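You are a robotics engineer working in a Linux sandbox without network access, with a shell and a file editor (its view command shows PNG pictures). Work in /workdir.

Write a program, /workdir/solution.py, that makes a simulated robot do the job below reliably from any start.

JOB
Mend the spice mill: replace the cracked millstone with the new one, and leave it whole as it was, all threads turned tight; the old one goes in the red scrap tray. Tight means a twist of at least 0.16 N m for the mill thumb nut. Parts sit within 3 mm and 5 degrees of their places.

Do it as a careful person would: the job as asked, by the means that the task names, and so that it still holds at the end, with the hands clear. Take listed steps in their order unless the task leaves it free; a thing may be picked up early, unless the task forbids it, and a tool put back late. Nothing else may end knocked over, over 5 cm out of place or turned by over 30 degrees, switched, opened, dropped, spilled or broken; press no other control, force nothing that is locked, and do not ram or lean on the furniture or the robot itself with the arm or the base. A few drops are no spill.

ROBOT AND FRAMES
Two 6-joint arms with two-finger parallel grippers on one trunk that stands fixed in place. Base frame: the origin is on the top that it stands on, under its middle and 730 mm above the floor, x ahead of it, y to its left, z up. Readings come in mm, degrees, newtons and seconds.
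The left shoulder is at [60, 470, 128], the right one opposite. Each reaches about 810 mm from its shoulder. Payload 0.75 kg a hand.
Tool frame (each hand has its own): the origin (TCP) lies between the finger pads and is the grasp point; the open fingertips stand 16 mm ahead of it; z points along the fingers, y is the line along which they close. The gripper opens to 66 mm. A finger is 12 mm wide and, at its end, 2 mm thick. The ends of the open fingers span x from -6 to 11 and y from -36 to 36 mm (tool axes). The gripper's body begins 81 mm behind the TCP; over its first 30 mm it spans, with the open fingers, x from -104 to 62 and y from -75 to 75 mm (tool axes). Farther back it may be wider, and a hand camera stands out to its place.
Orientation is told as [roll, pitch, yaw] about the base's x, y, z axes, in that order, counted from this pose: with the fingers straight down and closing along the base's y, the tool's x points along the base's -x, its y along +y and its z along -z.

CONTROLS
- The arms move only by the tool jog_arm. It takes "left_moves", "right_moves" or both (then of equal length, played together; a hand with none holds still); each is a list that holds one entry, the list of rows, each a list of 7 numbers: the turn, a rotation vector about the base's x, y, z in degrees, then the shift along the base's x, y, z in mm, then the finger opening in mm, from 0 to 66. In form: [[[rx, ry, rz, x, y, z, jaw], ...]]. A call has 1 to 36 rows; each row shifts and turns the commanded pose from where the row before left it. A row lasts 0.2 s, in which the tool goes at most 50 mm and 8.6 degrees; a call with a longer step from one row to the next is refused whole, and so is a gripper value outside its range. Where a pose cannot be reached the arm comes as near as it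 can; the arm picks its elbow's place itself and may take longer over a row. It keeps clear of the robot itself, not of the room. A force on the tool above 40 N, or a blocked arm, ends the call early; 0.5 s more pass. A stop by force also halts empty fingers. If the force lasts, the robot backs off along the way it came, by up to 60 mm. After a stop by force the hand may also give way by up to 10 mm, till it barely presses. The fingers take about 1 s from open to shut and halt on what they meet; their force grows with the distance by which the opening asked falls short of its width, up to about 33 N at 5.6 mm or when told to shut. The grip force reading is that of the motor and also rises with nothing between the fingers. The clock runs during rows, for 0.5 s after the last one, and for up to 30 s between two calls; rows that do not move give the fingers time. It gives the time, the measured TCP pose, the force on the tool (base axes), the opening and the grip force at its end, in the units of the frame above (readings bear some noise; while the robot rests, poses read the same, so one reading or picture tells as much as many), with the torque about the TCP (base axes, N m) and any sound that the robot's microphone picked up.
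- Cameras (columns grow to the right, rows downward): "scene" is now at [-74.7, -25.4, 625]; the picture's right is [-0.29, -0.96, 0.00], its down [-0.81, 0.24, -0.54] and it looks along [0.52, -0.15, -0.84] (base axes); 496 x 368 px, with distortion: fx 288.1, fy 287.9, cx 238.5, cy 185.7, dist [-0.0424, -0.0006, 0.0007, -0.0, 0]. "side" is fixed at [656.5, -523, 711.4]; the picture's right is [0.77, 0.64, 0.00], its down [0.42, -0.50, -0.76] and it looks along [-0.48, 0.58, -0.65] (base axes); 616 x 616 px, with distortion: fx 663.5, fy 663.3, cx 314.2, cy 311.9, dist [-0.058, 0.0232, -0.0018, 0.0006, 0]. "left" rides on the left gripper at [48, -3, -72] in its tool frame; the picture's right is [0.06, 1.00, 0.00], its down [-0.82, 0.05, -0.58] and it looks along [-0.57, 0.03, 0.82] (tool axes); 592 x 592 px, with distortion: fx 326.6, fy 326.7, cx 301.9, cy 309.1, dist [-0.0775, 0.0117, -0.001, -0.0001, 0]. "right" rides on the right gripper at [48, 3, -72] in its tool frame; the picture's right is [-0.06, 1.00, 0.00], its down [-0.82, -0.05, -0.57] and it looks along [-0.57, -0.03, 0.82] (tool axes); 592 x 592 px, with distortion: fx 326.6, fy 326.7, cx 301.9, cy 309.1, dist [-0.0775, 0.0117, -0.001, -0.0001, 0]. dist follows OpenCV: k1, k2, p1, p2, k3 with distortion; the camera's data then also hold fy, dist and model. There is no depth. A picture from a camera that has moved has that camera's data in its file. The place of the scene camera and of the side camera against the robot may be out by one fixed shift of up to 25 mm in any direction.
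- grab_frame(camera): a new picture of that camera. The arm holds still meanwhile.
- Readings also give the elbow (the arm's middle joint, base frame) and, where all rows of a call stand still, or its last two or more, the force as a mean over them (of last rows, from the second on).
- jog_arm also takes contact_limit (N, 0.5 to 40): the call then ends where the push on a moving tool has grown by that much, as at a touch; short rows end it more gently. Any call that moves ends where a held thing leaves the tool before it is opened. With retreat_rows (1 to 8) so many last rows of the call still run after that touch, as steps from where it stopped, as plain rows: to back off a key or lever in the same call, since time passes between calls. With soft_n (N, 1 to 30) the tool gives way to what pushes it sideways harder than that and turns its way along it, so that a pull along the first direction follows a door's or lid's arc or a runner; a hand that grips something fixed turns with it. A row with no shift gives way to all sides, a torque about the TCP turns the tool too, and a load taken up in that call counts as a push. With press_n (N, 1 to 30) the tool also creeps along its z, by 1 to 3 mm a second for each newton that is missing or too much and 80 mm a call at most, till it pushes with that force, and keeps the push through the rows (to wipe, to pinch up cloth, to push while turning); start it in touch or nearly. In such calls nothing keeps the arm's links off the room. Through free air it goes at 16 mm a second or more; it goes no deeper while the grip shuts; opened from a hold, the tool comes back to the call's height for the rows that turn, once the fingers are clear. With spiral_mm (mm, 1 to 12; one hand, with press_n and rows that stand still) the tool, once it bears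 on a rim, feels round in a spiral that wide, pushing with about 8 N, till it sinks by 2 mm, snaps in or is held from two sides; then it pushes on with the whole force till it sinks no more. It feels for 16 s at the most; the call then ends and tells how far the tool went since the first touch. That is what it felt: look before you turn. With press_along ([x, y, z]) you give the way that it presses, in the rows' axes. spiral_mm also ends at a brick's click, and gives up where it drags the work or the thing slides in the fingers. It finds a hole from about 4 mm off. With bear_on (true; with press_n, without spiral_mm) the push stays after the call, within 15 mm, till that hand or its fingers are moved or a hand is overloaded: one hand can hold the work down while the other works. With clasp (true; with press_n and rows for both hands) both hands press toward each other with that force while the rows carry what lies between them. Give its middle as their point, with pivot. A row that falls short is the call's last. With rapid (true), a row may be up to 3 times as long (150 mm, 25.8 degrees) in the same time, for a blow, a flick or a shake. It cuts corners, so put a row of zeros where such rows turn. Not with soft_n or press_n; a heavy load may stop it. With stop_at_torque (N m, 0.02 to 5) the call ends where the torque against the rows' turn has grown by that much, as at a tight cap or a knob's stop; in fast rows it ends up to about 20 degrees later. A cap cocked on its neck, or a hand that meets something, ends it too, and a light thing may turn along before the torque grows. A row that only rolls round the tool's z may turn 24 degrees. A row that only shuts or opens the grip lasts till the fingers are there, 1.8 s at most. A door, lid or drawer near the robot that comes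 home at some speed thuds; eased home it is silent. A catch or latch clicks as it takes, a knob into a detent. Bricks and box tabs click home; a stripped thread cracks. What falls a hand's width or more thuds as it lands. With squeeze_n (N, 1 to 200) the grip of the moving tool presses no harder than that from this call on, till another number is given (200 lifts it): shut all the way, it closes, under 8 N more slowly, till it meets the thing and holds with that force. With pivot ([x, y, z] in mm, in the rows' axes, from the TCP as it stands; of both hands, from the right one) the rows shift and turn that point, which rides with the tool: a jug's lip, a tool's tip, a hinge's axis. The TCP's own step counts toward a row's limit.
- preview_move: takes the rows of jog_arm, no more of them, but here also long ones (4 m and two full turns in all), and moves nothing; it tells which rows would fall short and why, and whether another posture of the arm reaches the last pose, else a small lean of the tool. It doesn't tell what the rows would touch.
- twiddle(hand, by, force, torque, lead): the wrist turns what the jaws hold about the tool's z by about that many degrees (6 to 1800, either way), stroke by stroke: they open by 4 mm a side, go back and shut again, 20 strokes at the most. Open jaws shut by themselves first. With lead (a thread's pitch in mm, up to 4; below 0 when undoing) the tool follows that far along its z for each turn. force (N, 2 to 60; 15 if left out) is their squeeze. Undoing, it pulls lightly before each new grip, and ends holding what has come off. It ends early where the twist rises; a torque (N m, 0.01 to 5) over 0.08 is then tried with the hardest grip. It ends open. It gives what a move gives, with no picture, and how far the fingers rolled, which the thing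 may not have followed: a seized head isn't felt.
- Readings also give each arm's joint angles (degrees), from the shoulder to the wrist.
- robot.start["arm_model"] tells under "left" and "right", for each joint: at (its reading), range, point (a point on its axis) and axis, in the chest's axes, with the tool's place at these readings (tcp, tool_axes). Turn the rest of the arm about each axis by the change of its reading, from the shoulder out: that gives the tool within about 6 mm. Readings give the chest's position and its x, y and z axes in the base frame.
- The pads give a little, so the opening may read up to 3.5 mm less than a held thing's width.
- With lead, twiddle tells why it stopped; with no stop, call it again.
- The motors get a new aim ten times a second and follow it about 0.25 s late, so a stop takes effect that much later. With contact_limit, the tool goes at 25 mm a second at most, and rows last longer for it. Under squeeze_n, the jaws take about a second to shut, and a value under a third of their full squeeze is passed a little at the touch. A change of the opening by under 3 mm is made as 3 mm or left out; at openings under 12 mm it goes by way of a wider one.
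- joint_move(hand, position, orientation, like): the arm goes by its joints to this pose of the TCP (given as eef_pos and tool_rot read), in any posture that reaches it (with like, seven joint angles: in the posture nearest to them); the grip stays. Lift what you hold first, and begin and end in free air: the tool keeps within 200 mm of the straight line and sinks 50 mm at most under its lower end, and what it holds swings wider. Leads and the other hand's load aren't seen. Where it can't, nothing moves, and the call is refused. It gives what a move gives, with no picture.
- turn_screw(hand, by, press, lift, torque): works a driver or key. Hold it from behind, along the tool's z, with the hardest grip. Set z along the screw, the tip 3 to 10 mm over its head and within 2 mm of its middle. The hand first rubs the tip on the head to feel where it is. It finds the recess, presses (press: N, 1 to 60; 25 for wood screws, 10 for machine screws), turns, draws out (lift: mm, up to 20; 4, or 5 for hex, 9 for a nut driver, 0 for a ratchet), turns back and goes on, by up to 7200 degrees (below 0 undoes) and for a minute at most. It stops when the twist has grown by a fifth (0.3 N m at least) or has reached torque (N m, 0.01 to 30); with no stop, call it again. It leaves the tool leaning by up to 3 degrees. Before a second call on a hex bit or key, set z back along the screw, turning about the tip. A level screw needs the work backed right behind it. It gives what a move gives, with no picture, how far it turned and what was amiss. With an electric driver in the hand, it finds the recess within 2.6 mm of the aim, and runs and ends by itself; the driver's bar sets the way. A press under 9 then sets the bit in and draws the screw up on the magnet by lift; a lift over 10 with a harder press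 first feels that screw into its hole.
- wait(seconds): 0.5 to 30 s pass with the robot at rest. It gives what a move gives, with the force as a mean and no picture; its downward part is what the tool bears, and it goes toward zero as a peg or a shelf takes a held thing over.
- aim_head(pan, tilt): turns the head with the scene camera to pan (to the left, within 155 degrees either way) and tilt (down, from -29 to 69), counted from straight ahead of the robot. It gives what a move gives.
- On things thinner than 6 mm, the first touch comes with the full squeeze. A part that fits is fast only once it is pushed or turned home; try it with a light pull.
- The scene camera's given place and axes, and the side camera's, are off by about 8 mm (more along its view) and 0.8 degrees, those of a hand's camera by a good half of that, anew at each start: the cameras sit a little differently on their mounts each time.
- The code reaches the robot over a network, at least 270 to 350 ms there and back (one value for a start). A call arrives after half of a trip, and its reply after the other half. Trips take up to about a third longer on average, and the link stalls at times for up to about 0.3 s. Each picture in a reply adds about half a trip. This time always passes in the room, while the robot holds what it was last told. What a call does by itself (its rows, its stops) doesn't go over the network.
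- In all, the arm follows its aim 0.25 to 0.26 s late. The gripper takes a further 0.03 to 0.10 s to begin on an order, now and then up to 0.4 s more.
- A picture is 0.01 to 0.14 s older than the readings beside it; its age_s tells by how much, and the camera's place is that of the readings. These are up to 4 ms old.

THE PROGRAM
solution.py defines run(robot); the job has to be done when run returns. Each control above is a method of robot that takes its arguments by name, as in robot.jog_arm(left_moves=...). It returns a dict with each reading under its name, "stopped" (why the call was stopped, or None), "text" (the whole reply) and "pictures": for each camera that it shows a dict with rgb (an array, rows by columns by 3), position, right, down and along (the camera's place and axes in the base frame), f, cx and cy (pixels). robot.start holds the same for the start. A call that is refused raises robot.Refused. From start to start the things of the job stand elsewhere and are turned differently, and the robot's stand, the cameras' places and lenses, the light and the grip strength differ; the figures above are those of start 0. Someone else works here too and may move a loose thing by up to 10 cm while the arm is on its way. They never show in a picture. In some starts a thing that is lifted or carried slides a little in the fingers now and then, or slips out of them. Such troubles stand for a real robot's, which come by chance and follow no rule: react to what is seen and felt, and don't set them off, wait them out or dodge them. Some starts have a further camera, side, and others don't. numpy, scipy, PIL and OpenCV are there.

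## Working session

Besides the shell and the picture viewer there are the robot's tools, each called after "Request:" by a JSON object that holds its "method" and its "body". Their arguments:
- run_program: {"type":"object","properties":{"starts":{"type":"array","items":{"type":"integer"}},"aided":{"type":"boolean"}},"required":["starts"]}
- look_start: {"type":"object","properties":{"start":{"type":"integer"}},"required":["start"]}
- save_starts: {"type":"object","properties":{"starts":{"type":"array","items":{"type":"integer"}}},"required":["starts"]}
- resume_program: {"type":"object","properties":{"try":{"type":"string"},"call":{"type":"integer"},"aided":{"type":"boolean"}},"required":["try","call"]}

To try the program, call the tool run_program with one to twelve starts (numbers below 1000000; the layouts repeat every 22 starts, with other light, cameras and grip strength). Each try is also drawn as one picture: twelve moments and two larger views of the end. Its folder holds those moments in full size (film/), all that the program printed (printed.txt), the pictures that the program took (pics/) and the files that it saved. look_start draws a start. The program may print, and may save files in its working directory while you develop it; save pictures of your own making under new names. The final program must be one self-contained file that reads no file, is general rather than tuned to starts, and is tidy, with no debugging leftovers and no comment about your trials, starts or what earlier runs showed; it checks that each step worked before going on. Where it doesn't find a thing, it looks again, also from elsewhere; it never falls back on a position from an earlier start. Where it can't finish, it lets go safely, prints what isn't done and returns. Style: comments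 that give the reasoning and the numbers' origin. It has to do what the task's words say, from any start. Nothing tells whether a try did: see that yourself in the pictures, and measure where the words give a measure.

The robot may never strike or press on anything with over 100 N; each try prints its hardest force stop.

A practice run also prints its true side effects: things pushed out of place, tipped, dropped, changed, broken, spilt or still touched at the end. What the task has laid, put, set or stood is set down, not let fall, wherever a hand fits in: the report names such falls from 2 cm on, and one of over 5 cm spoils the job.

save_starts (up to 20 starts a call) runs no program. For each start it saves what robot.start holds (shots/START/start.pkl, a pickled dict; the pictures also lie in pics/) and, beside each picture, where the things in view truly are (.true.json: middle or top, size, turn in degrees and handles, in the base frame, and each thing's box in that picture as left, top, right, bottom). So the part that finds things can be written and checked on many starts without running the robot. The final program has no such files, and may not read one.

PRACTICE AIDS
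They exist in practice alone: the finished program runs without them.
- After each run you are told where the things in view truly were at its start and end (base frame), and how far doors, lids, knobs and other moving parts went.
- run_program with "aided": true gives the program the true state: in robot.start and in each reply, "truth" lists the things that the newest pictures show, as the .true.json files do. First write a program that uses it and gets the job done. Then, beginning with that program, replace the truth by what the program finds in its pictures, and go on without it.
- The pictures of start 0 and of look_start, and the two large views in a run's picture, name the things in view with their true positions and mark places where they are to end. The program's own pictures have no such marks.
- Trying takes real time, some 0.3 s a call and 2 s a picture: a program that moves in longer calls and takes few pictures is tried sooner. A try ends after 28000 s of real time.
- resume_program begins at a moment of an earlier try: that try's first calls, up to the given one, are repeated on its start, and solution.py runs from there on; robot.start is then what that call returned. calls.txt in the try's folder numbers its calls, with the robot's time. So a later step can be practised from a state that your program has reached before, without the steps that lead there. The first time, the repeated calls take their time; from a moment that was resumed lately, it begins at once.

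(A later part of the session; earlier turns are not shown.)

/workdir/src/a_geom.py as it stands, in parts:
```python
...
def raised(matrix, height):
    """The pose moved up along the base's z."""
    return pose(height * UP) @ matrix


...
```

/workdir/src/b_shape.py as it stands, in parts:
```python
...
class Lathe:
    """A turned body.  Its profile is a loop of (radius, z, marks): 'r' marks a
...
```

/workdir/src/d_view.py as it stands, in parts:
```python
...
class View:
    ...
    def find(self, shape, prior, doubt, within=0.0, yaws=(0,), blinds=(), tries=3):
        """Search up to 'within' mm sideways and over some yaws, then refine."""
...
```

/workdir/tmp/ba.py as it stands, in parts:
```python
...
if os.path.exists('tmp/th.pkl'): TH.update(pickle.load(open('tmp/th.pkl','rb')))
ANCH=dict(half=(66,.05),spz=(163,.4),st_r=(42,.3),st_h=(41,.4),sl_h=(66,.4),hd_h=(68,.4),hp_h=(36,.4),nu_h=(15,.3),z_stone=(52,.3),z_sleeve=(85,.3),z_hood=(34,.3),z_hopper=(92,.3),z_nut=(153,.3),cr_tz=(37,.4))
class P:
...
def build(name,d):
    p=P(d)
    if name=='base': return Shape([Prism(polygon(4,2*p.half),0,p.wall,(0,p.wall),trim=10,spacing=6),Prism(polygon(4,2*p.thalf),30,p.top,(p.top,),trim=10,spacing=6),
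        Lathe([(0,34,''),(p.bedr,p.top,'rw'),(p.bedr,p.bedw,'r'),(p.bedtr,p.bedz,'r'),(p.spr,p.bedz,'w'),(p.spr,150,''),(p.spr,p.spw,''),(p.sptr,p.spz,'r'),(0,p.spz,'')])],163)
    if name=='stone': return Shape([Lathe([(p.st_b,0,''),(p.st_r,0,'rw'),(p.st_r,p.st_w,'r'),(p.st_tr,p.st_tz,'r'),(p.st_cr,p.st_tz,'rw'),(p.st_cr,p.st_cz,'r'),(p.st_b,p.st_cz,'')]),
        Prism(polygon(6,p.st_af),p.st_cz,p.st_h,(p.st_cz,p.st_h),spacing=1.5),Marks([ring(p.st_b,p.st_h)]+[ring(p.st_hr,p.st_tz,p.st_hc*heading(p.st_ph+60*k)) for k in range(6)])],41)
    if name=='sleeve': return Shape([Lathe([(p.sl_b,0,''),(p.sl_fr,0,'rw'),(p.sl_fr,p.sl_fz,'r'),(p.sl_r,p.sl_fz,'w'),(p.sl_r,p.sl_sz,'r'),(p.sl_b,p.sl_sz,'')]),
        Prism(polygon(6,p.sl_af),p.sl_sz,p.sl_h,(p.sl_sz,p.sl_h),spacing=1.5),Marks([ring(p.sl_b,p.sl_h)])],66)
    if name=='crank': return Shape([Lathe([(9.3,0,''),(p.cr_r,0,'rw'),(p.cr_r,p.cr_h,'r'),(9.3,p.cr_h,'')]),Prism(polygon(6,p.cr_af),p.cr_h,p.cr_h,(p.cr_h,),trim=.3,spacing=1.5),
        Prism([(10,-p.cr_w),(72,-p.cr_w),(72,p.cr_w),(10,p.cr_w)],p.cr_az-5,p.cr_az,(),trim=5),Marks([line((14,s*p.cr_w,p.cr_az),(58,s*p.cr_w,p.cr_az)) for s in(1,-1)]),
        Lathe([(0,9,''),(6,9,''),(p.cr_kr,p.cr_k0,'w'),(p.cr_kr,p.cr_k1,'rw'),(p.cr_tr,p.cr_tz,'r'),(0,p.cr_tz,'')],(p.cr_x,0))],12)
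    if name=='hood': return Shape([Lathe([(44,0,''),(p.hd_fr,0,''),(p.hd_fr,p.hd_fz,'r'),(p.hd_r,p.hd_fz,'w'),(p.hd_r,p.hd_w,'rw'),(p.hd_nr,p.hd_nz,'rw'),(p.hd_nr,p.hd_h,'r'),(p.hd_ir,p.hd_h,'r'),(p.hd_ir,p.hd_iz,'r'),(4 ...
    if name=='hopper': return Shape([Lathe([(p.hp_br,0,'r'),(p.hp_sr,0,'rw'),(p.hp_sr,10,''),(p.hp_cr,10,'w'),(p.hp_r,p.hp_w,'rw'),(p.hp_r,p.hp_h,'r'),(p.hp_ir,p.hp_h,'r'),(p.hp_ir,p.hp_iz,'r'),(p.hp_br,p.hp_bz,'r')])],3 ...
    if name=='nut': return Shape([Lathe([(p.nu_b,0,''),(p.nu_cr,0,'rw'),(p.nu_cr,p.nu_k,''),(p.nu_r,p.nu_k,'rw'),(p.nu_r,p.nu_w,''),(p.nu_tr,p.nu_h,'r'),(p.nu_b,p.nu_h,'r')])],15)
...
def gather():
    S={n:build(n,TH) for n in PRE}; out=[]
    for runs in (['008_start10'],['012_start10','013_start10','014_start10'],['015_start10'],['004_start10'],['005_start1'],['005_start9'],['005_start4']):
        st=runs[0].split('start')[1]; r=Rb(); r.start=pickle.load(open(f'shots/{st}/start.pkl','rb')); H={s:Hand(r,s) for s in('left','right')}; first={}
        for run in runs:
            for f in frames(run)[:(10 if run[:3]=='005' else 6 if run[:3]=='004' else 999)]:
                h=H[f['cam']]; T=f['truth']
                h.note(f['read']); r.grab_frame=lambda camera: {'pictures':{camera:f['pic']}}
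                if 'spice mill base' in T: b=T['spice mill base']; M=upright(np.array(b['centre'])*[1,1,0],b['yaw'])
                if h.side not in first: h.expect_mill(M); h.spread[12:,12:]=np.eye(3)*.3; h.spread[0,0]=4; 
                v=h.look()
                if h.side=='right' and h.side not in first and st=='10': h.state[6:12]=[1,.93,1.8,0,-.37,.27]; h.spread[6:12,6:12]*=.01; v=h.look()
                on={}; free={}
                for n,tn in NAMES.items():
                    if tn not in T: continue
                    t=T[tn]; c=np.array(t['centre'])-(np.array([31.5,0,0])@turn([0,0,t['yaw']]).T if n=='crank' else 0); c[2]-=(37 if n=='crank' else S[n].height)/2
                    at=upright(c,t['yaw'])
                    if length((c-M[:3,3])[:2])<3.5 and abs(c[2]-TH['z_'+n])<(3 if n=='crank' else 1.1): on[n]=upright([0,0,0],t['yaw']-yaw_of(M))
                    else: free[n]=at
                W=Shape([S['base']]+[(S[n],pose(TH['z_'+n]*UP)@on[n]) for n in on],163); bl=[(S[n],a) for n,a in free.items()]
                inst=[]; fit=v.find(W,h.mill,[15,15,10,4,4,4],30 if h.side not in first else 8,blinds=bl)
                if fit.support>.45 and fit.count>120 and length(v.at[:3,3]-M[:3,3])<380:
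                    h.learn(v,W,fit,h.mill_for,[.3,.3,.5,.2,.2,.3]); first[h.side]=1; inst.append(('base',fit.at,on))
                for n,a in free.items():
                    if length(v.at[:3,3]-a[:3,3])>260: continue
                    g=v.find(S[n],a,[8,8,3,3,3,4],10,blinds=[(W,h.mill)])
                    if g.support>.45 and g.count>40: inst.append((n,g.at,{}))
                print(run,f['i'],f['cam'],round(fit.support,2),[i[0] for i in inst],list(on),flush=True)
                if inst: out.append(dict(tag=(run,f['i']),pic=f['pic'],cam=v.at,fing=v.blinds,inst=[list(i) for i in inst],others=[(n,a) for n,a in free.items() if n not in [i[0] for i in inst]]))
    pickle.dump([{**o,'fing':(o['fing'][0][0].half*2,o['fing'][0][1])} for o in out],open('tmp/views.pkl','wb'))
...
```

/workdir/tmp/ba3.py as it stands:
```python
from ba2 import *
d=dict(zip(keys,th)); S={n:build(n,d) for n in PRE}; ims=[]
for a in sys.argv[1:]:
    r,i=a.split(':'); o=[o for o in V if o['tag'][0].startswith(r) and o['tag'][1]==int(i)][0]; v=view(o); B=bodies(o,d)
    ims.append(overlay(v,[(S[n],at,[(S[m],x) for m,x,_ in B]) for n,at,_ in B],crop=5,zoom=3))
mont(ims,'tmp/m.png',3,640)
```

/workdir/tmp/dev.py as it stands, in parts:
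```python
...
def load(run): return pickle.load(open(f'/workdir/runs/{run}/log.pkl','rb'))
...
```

View /workdir/tmp/m.png

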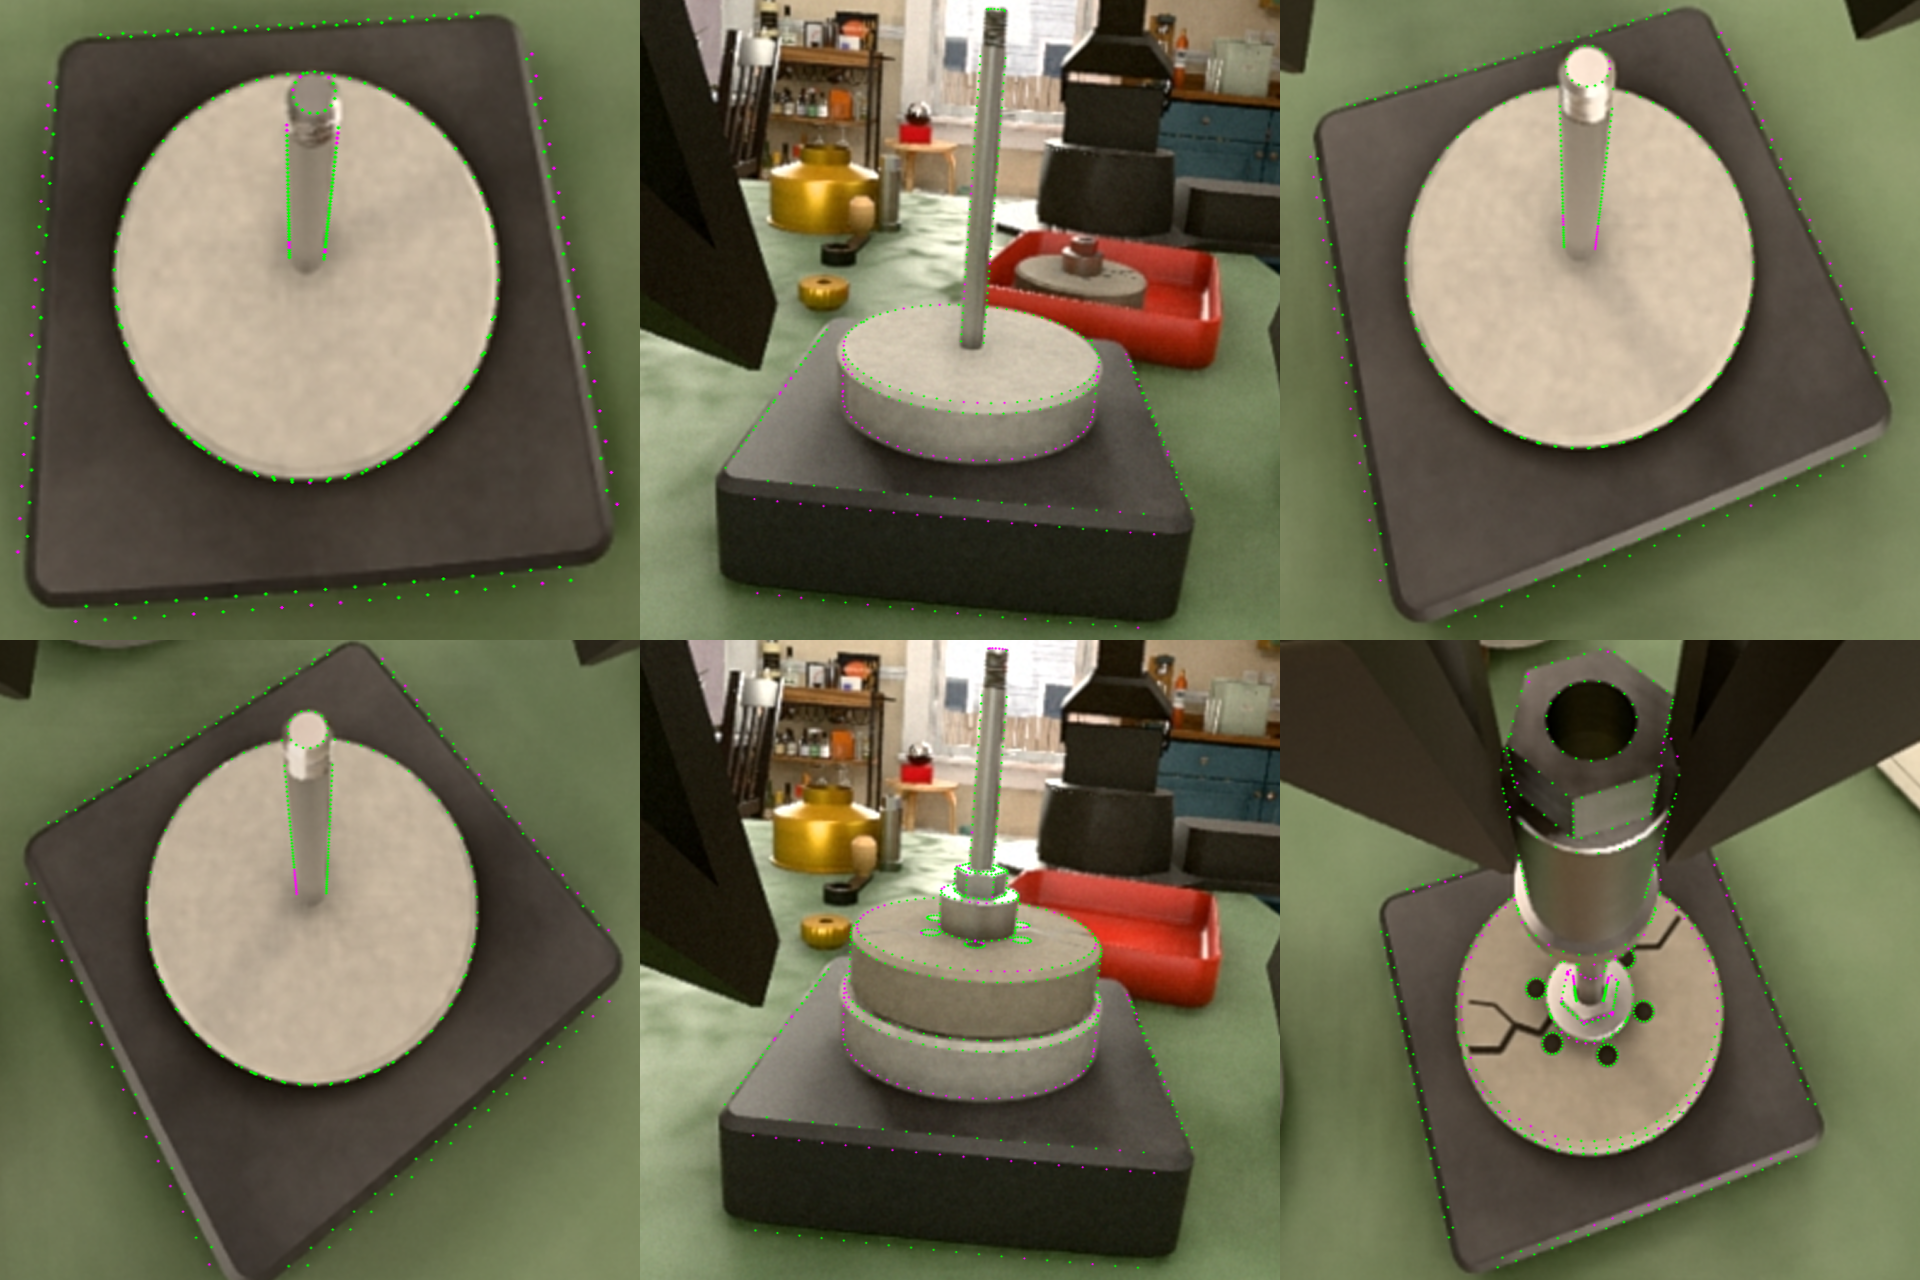

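```bash
cd /workdir; python3 - <<'E'
import pickle
p='tmp/th.pkl'; d=pickle.load(open(p,'rb'))
d.update(bedr=45,bedw=50.5,bedtr=43.5,bedz=52,st_w=18,st_tz=20,st_tr=40,top=34,wall=30.5,thalf=63)
pickle.dump(d,open(p,'wb'))
E
sed -i "s/cr_tz=(37,.4))/cr_tz=(37,.4),bedz=(52,.1))/" tmp/ba.py
time python3 tmp/ba.py > tmp/ba.out; time python3 tmp/ba2.py 4 3 3 2 2; python3 tmp/ba3.py 015:120 015:121 015:123 015:125 015:55 015:28
```

```text
0 4.0 0.94 {'base': 0.72, 'stone': 0.67, 'sleeve': 0.58, 'hood': 0.54, 'hopper': 0.62, 'crank': 0.51, 'nut': 0.72}
1 3.0 0.49 {'base': 0.77, 'stone': 0.7, 'sleeve': 0.64, 'hood': 0.65, 'hopper': 0.67, 'crank': 0.61, 'nut': 0.75}
2 3.0 0.27 {'base': 0.78, 'stone': 0.7, 'sleeve': 0.65, 'hood': 0.68, 'hopper': 0.69, 'crank': 0.65, 'nut': 0.75}
3 2.0 0.18 {'base': 0.79, 'stone': 0.71, 'sleeve': 0.66, 'hood': 0.69, 'hopper': 0.7, 'crank': 0.68, 'nut': 0.75}
4 2.0 0.17 {'base': 0.8, 'stone': 0.71, 'sleeve': 0.66, 'hood': 0.69, 'hopper': 0.7, 'crank': 0.69, 'nut': 0.76}
half=66.02 wall=30.27 thalf=63.01 top=33.73 bedr=45.19 bedw=49.67 bedtr=43.14 bedz=51.96 spr=3.93 spw=162.00? sptr=2.98 spz=162.80 st_r=42.00 st_w=17.97 st_tr=39.93 st_tz=20.35 st_cr=12.95 st_cz=32.83 st_af=14.98 st_h=41.08 st_b=4.36 st_hr=3.11 st_hc=17.15 st_ph=0.10? sl_fr=12.42 sl_fz=9.11? sl_r=10.06 sl_sz=54.22 sl_af=15.25 sl_h=65.78 sl_b=4.53 cr_r=13.06 cr_h=12.15 cr_af=15.54 cr_w=6.87 cr_az=4.09? cr_x=66.36 cr_kr=10.07 cr_k0=17.00? cr_k1=31.50? cr_tr=5.06 cr_tz=37.04 hd_fr=49.86 hd_fz=2.86? hd_r=46.27 hd_w=45.06 hd_nr=23.11 hd_nz=54.85? hd_h=67.86 hd_ir=20.93 hd_iz=53.88? hp_sr=18.84? hp_cr=24.94? hp_r=28.65 hp_w=18.31 hp_h=36.26 hp_ir=26.55 hp_iz=20.61 hp_br=16.29 hp_bz=11.46 nu_cr=11.34 nu_k=5.02 nu_r=14.95 nu_w=13.50? nu_tr=14.16 nu_h=14.83 nu_b=4.25 z_stone=51.80 z_sleeve=84.89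 z_hood=33.93 z_hopper=92.15 z_crank=139.88? z_nut=152.93
real	2m4.160s
user	2m2.888s
sys	0m2.409s

real	1m9.334s
user	2m16.841s
sys	0m0.544s
```

View /workdir/tmp/m.png

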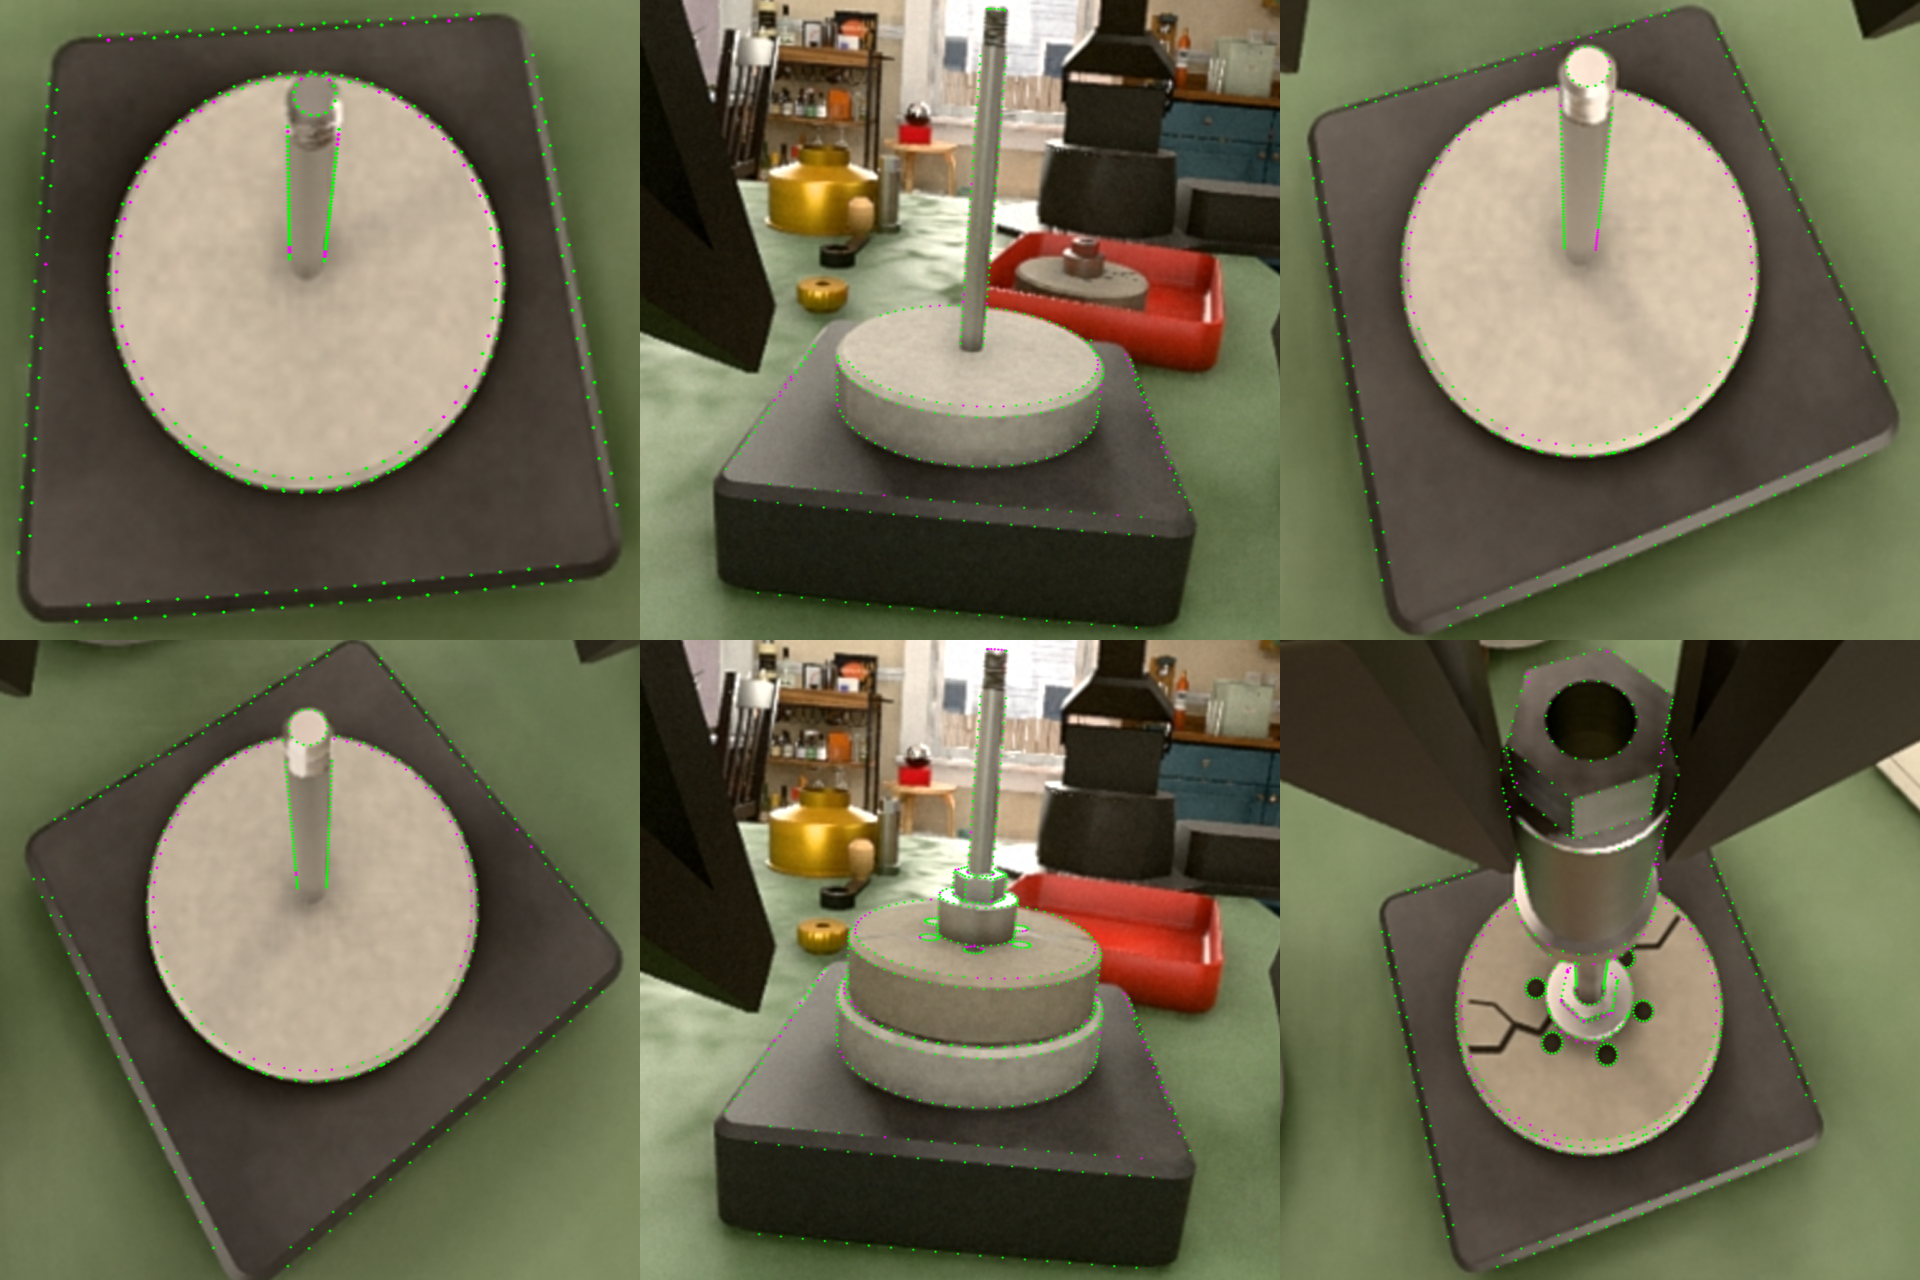

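```bash
cd /workdir; python3 tmp/ba3.py 008:21 014:124 014:140 014:149 014:98 014:105
```

```text
(no output)
```

View /workdir/tmp/m.png

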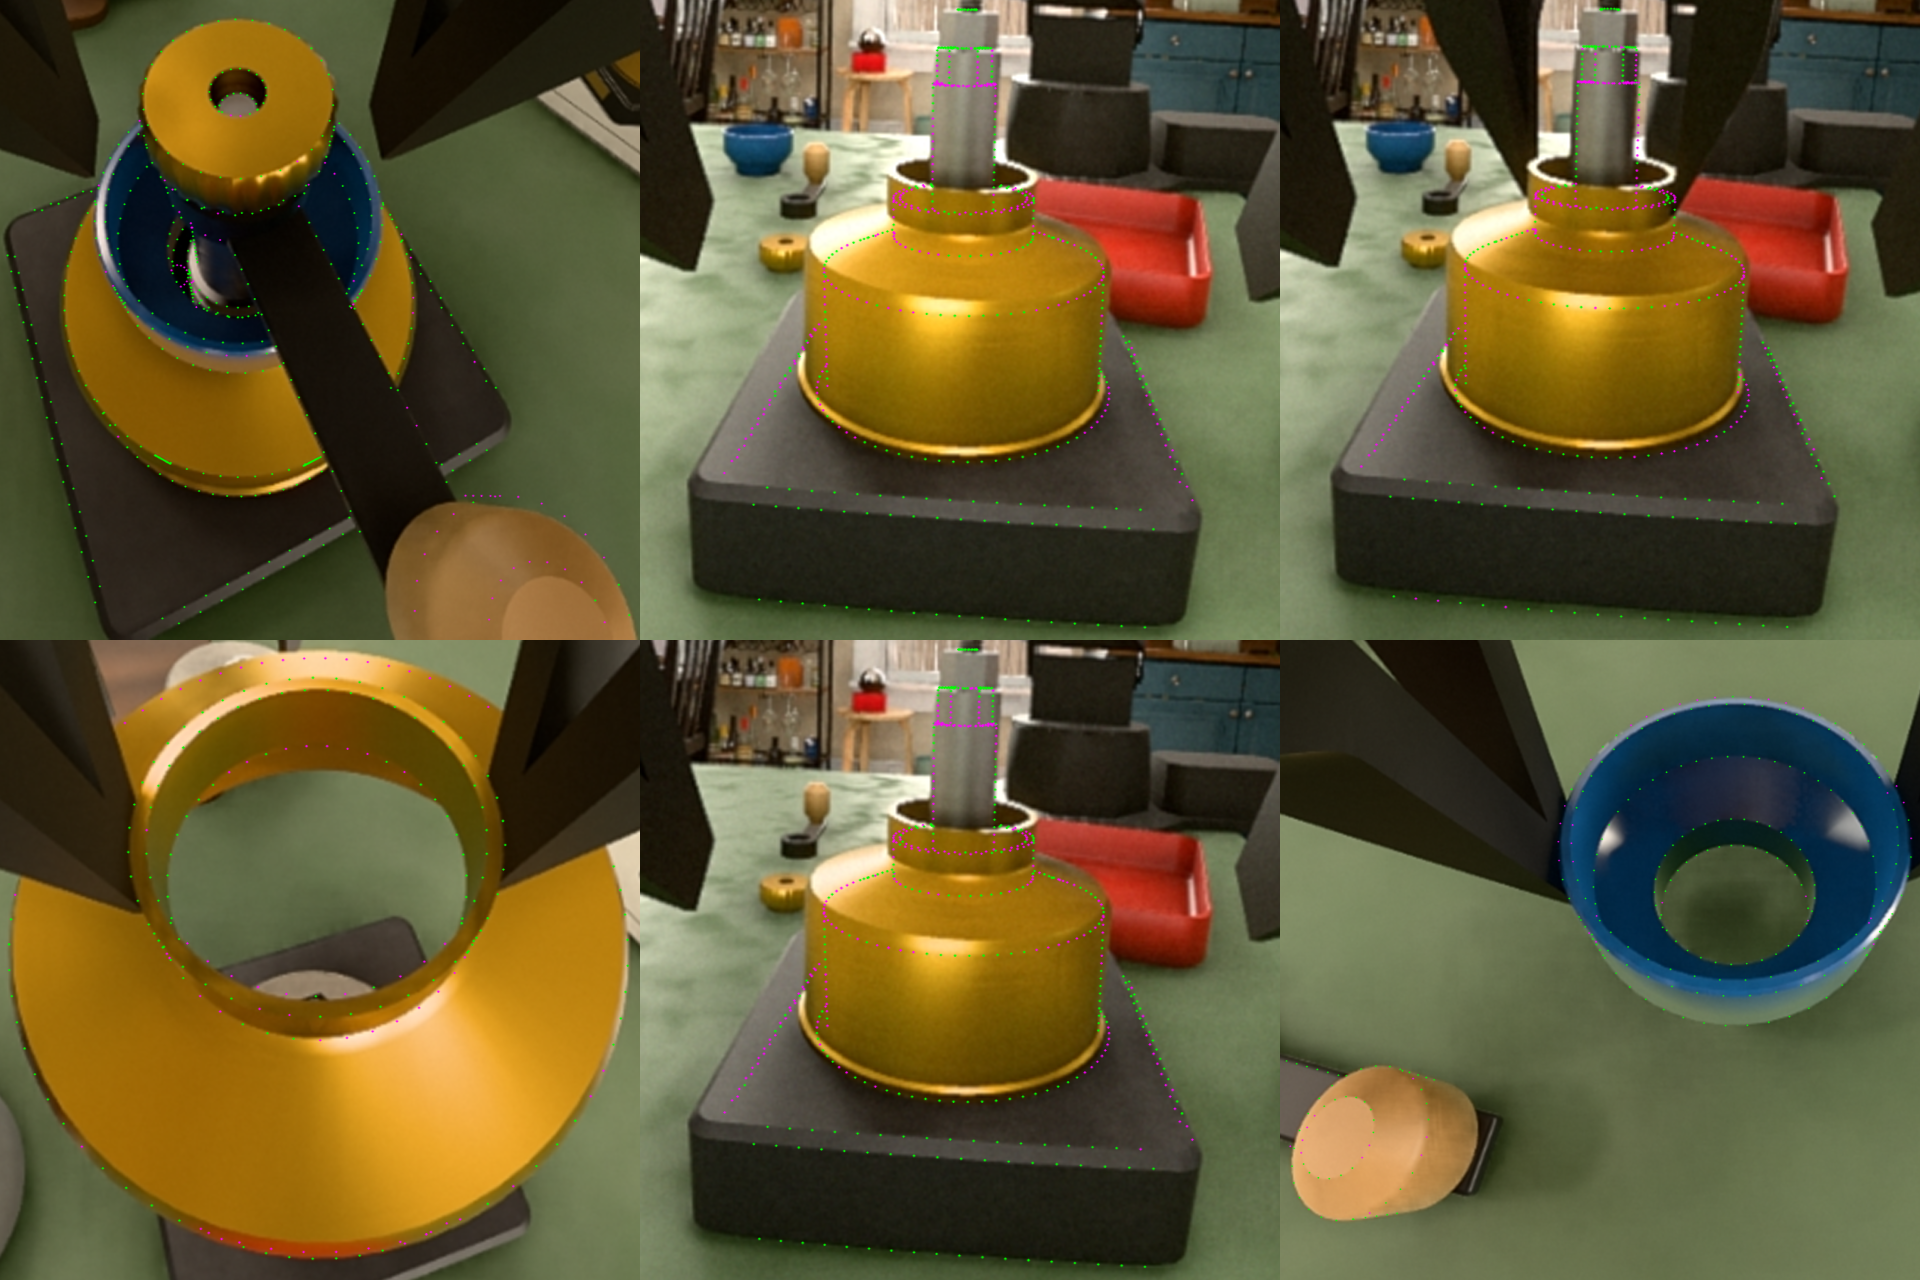

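```bash
cd /workdir; python3 - <<'E'
import pickle,re
p='tmp/th.pkl'; d=pickle.load(open(p,'rb'))
d.update(hd_r=48,hd_w=42,hd_fr=50,hd_fz=2.5,hd_iz=52)
pickle.dump(d,open(p,'wb'))
s=open('tmp/ba.py').read()
s=s.replace("inst=[]; fit=v.find(W,h.mill,[15,15,10,4,4,4],30 if h.side not in first else 8,blinds=bl)",
"inst=[]; fit=max((v.find(W,raised(h.mill,dz),[15,15,10,4,4,4],30 if h.side not in first else 8,blinds=bl) for dz in ((-12,-6,0,6,12) if h.side not in first or h.side=='left' else (0,))),key=lambda f:f.score)")
open('tmp/ba.py','w').write(s)
E
time python3 tmp/ba.py > tmp/ba.out; grep left tmp/ba.out | awk '{printf "%s:%s=%s ",substr($1,1,3),$2,$4}'; time python3 tmp/ba2.py 5 4 3 2 2; python3 tmp/ba3.py 008:21 014:124 014:140 014:149 014:98 014:157
```

```text
008:23=0.71 008:26=0.65 008:29=0.69 012:14=0.72 012:45=0.7 012:52=0.73 012:59=0.73 012:66=0.74 012:73=0.75 013:7=0.75 013:18=0.74 013:26=0.74 013:29=0.69 014:35=0.69 014:45=0.67 014:49=0.8 014:75=0.81 014:91=0.74 014:98=0.75 014:124=0.76 014:140=0.77 014:150=0.84 014:175=0.81 015:15=0.8 015:29=0.84 015:55=0.86 015:76=0.86 015:79=0.86 015:96=0.85 015:121=0.89 004:4=0.7 004:6=0.65 004:8=0.65 004:10=0.66 005:6=0.64 005:8=0.79 005:10=0.78 005:12=0.74 005:14=0.75 005:17=0.72 005:19=0.71 005:21=0.71 005:23=0.67 005:25=0.71 005:6=0.77 005:8=0.81 005:10=0.76 005:12=0.75 005:14=0.76 005:17=0.68 005:19=0.75 005:21=0.74 005:23=0.7 005:25=0.72 0 5.0 1.2 {'base': 0.73, 'stone': 0.59, 'sleeve': 0.61, 'hood': 0.63, 'hopper': 0.69, 'crank': 0.5, 'nut': 0.69}
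1 4.0 0.84 {'base': 0.75, 'stone': 0.54, 'sleeve': 0.66, 'hood': 0.71, 'hopper': 0.72, 'crank': 0.62, 'nut': 0.71}
2 3.0 0.27 {'base': 0.76, 'stone': 0.55, 'sleeve': 0.69, 'hood': 0.72, 'hopper': 0.73, 'crank': 0.67, 'nut': 0.72}
3 2.0 0.2 {'base': 0.78, 'stone': 0.59, 'sleeve': 0.7, 'hood': 0.73, 'hopper': 0.74, 'crank': 0.71, 'nut': 0.72}
4 2.0 0.17 {'base': 0.8, 'stone': 0.58, 'sleeve': 0.7, 'hood': 0.72, 'hopper': 0.74, 'crank': 0.72, 'nut': 0.74}
half=66.06 wall=30.25 thalf=63.11 top=33.52 bedr=45.25 bedw=49.55 bedtr=43.23 bedz=51.94 spr=3.93 spw=162.00? sptr=2.99 spz=162.74 st_r=42.09 st_w=18.17 st_tr=40.03 st_tz=20.47 st_cr=12.99 st_cz=32.92 st_af=15.02 st_h=41.18 st_b=4.38 st_hr=3.12 st_hc=17.20 st_ph=0.09? sl_fr=12.39 sl_fz=8.74? sl_r=10.07 sl_sz=54.30 sl_af=15.25 sl_h=65.54 sl_b=4.52 cr_r=13.08 cr_h=11.85 cr_af=15.56 cr_w=6.91 cr_az=3.90? cr_x=66.28 cr_kr=10.06 cr_k0=17.00? cr_k1=31.50 cr_tr=5.04 cr_tz=37.01 hd_fr=49.65 hd_fz=2.52 hd_r=47.58 hd_w=42.49 hd_nr=22.85 hd_nz=54.81 hd_h=67.63 hd_ir=20.81 hd_iz=53.48? hp_sr=18.83? hp_cr=23.17? hp_r=28.77 hp_w=17.98 hp_h=36.18 hp_ir=26.66 hp_iz=20.47 hp_br=16.33 hp_bz=11.34 nu_cr=10.87 nu_k=4.51 nu_r=14.96 nu_w=13.50? nu_tr=14.25 nu_h=14.79 nu_b=4.27 z_stone=51.56 z_sleeve=84.95 z_hood=33.79 z_hopper=91.98 z_crank=140.48? z_nut=152.69
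real	4m49.544s
user	5m18.663s
sys	0m2.244s

real	1m8.292s
user	2m14.387s
sys	0m0.734s
```

View /workdir/tmp/m.png

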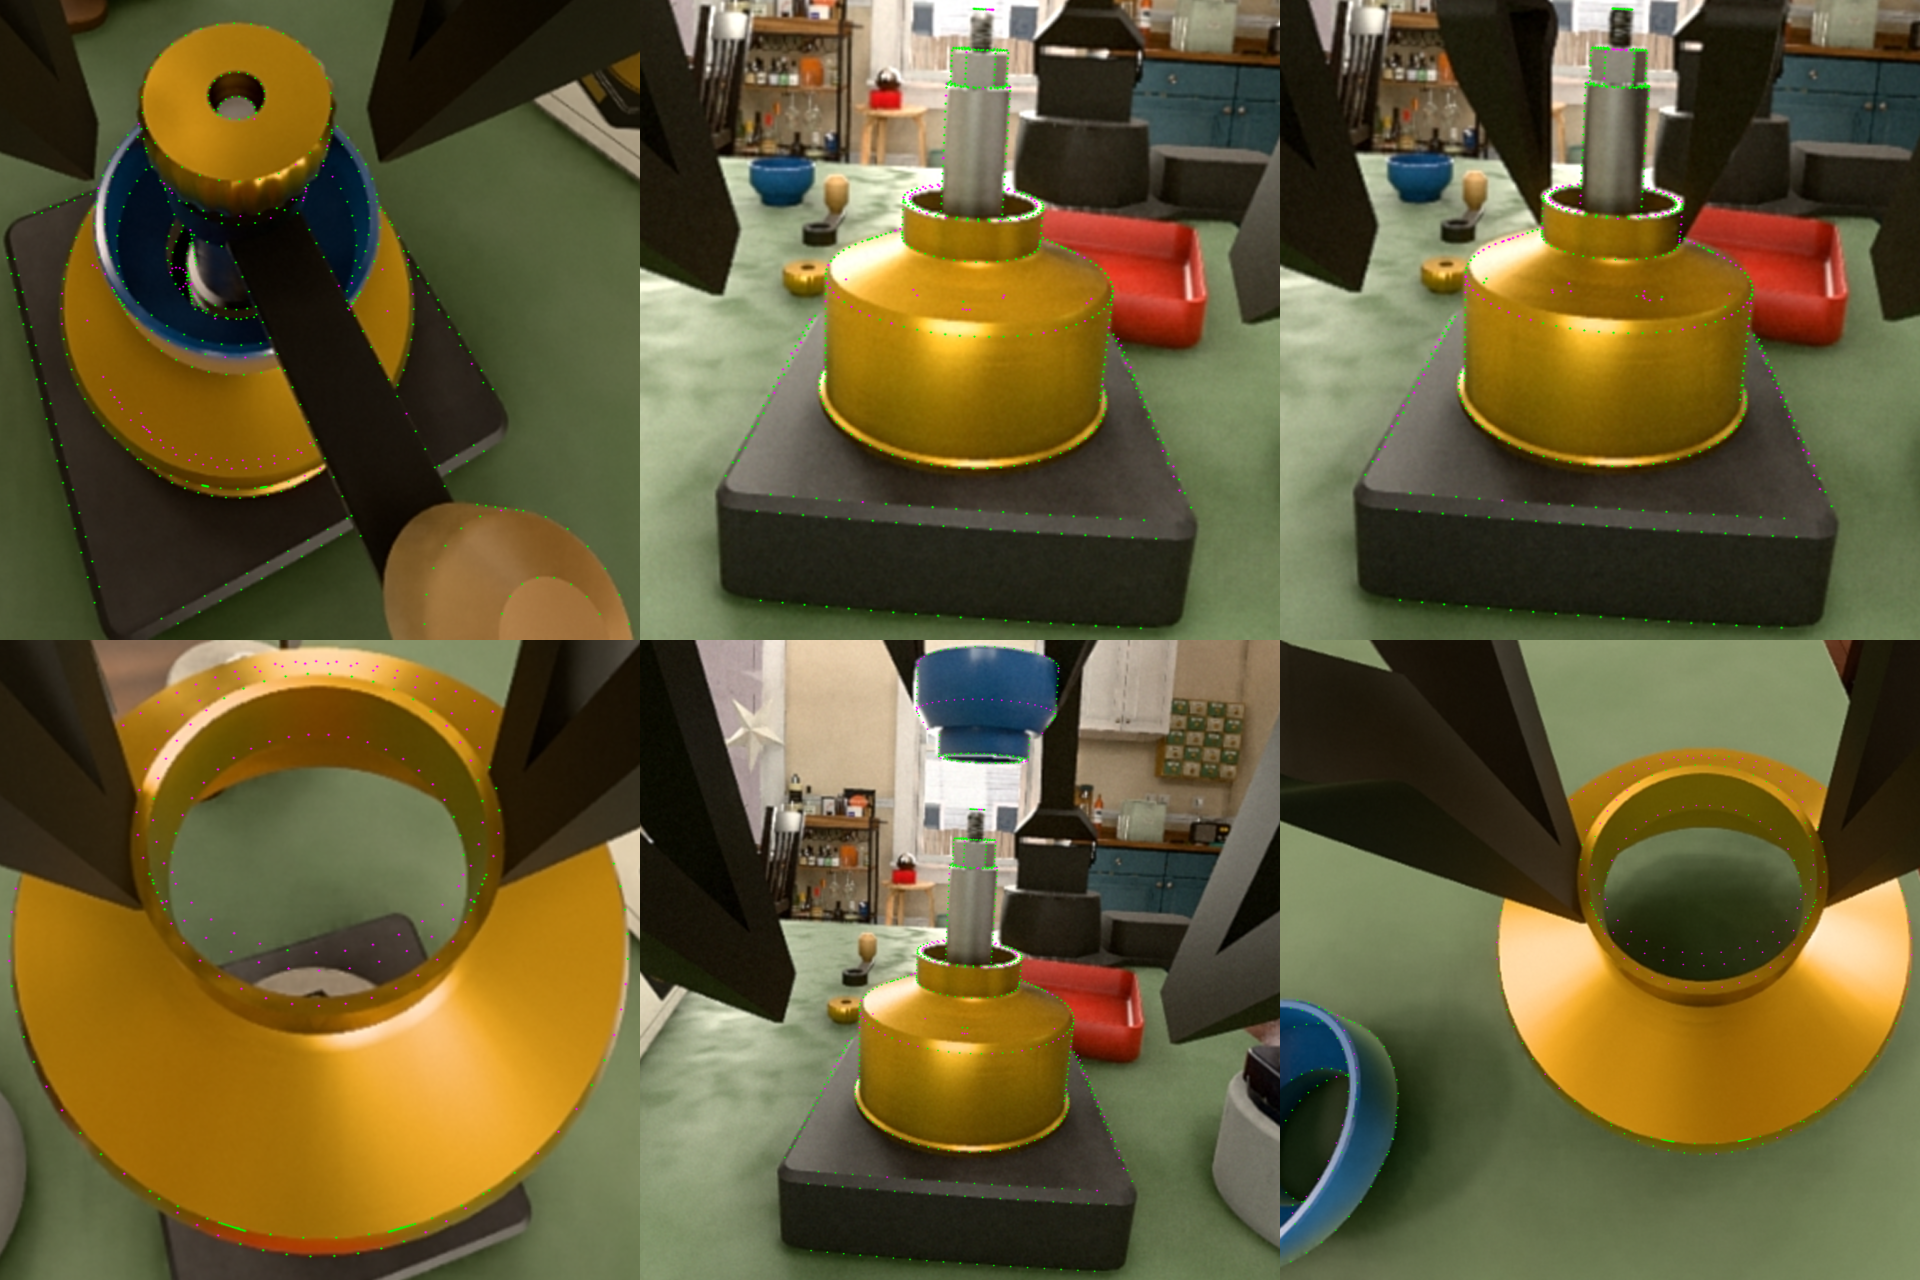

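```bash
cd /workdir; python3 - <<'E'
import pickle,re
p='tmp/th.pkl'; d=pickle.load(open(p,'rb'))
d.update(hd_iz=50,hd_cr=45.5,hd_cz=45.5,hd_br=45.7)
pickle.dump(d,open(p,'wb'))
s=open('tmp/ba.py').read()
s=s.replace("Lathe([(44,0,''),(p.hd_fr,0,''),(p.hd_fr,p.hd_fz,'r'),(p.hd_r,p.hd_fz,'w'),(p.hd_r,p.hd_w,'rw'),","Lathe([(p.hd_br,0,'r'),(p.hd_fr,0,''),(p.hd_fr,p.hd_fz,'r'),(p.hd_r,p.hd_fz,'w'),(p.hd_r,p.hd_w,'r'),(p.hd_cr,p.hd_cz,'rw'),").replace("(p.hd_ir,p.hd_iz,'r'),(44,43,'')","(p.hd_ir,p.hd_iz,'r'),(40,36,'')")
open('tmp/ba.py','w').write(s)
E
python3 tmp/ba2.py 6 5 4 3 2 | tail -2; python3 tmp/ba3.py 014:130 014:139 014:140 014:149 014:171 014:157
```

```text
4 2.0 0.24 {'base': 0.8, 'stone': 0.72, 'sleeve': 0.71, 'hood': 0.76, 'hopper': 0.75, 'crank': 0.77, 'nut': 0.73}
half=66.07 wall=29.98 thalf=63.20 top=33.41 bedr=45.28 bedw=49.43 bedtr=43.29 bedz=51.92 spr=3.93 spw=162.00? sptr=2.97 spz=162.80 st_r=42.06 st_w=18.14 st_tr=39.99 st_tz=20.49 st_cr=12.97 st_cz=32.92 st_af=15.00 st_h=41.19 st_b=4.37 st_hr=3.12 st_hc=17.17 st_ph=0.13? sl_fr=12.38 sl_fz=8.72? sl_r=10.05 sl_sz=54.37 sl_af=15.18 sl_h=65.64 sl_b=4.50 cr_r=13.04 cr_h=11.96 cr_af=15.56 cr_w=6.92 cr_az=3.90? cr_x=66.01 cr_kr=10.04 cr_k0=17.00? cr_k1=31.50 cr_tr=5.04 cr_tz=36.90 hd_fr=49.79 hd_fz=2.03 hd_r=47.88 hd_w=41.17 hd_nr=22.99 hd_nz=54.44 hd_h=67.30 hd_ir=20.92 hd_iz=53.24? hp_sr=18.92? hp_cr=23.12? hp_r=28.68 hp_w=17.69 hp_h=36.21 hp_ir=26.57 hp_iz=20.52 hp_br=16.30 hp_bz=11.36 nu_cr=10.62 nu_k=4.45 nu_r=14.88 nu_w=13.51? nu_tr=14.20 nu_h=14.81 nu_b=4.25 z_stone=51.57 z_sleeve=84.98 z_hood=33.63 z_hopper=91.98 z_crank=140.47? z_nut=152.69 hd_cr=46.23 hd_cz=44.84 hd_br=46.38?
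```

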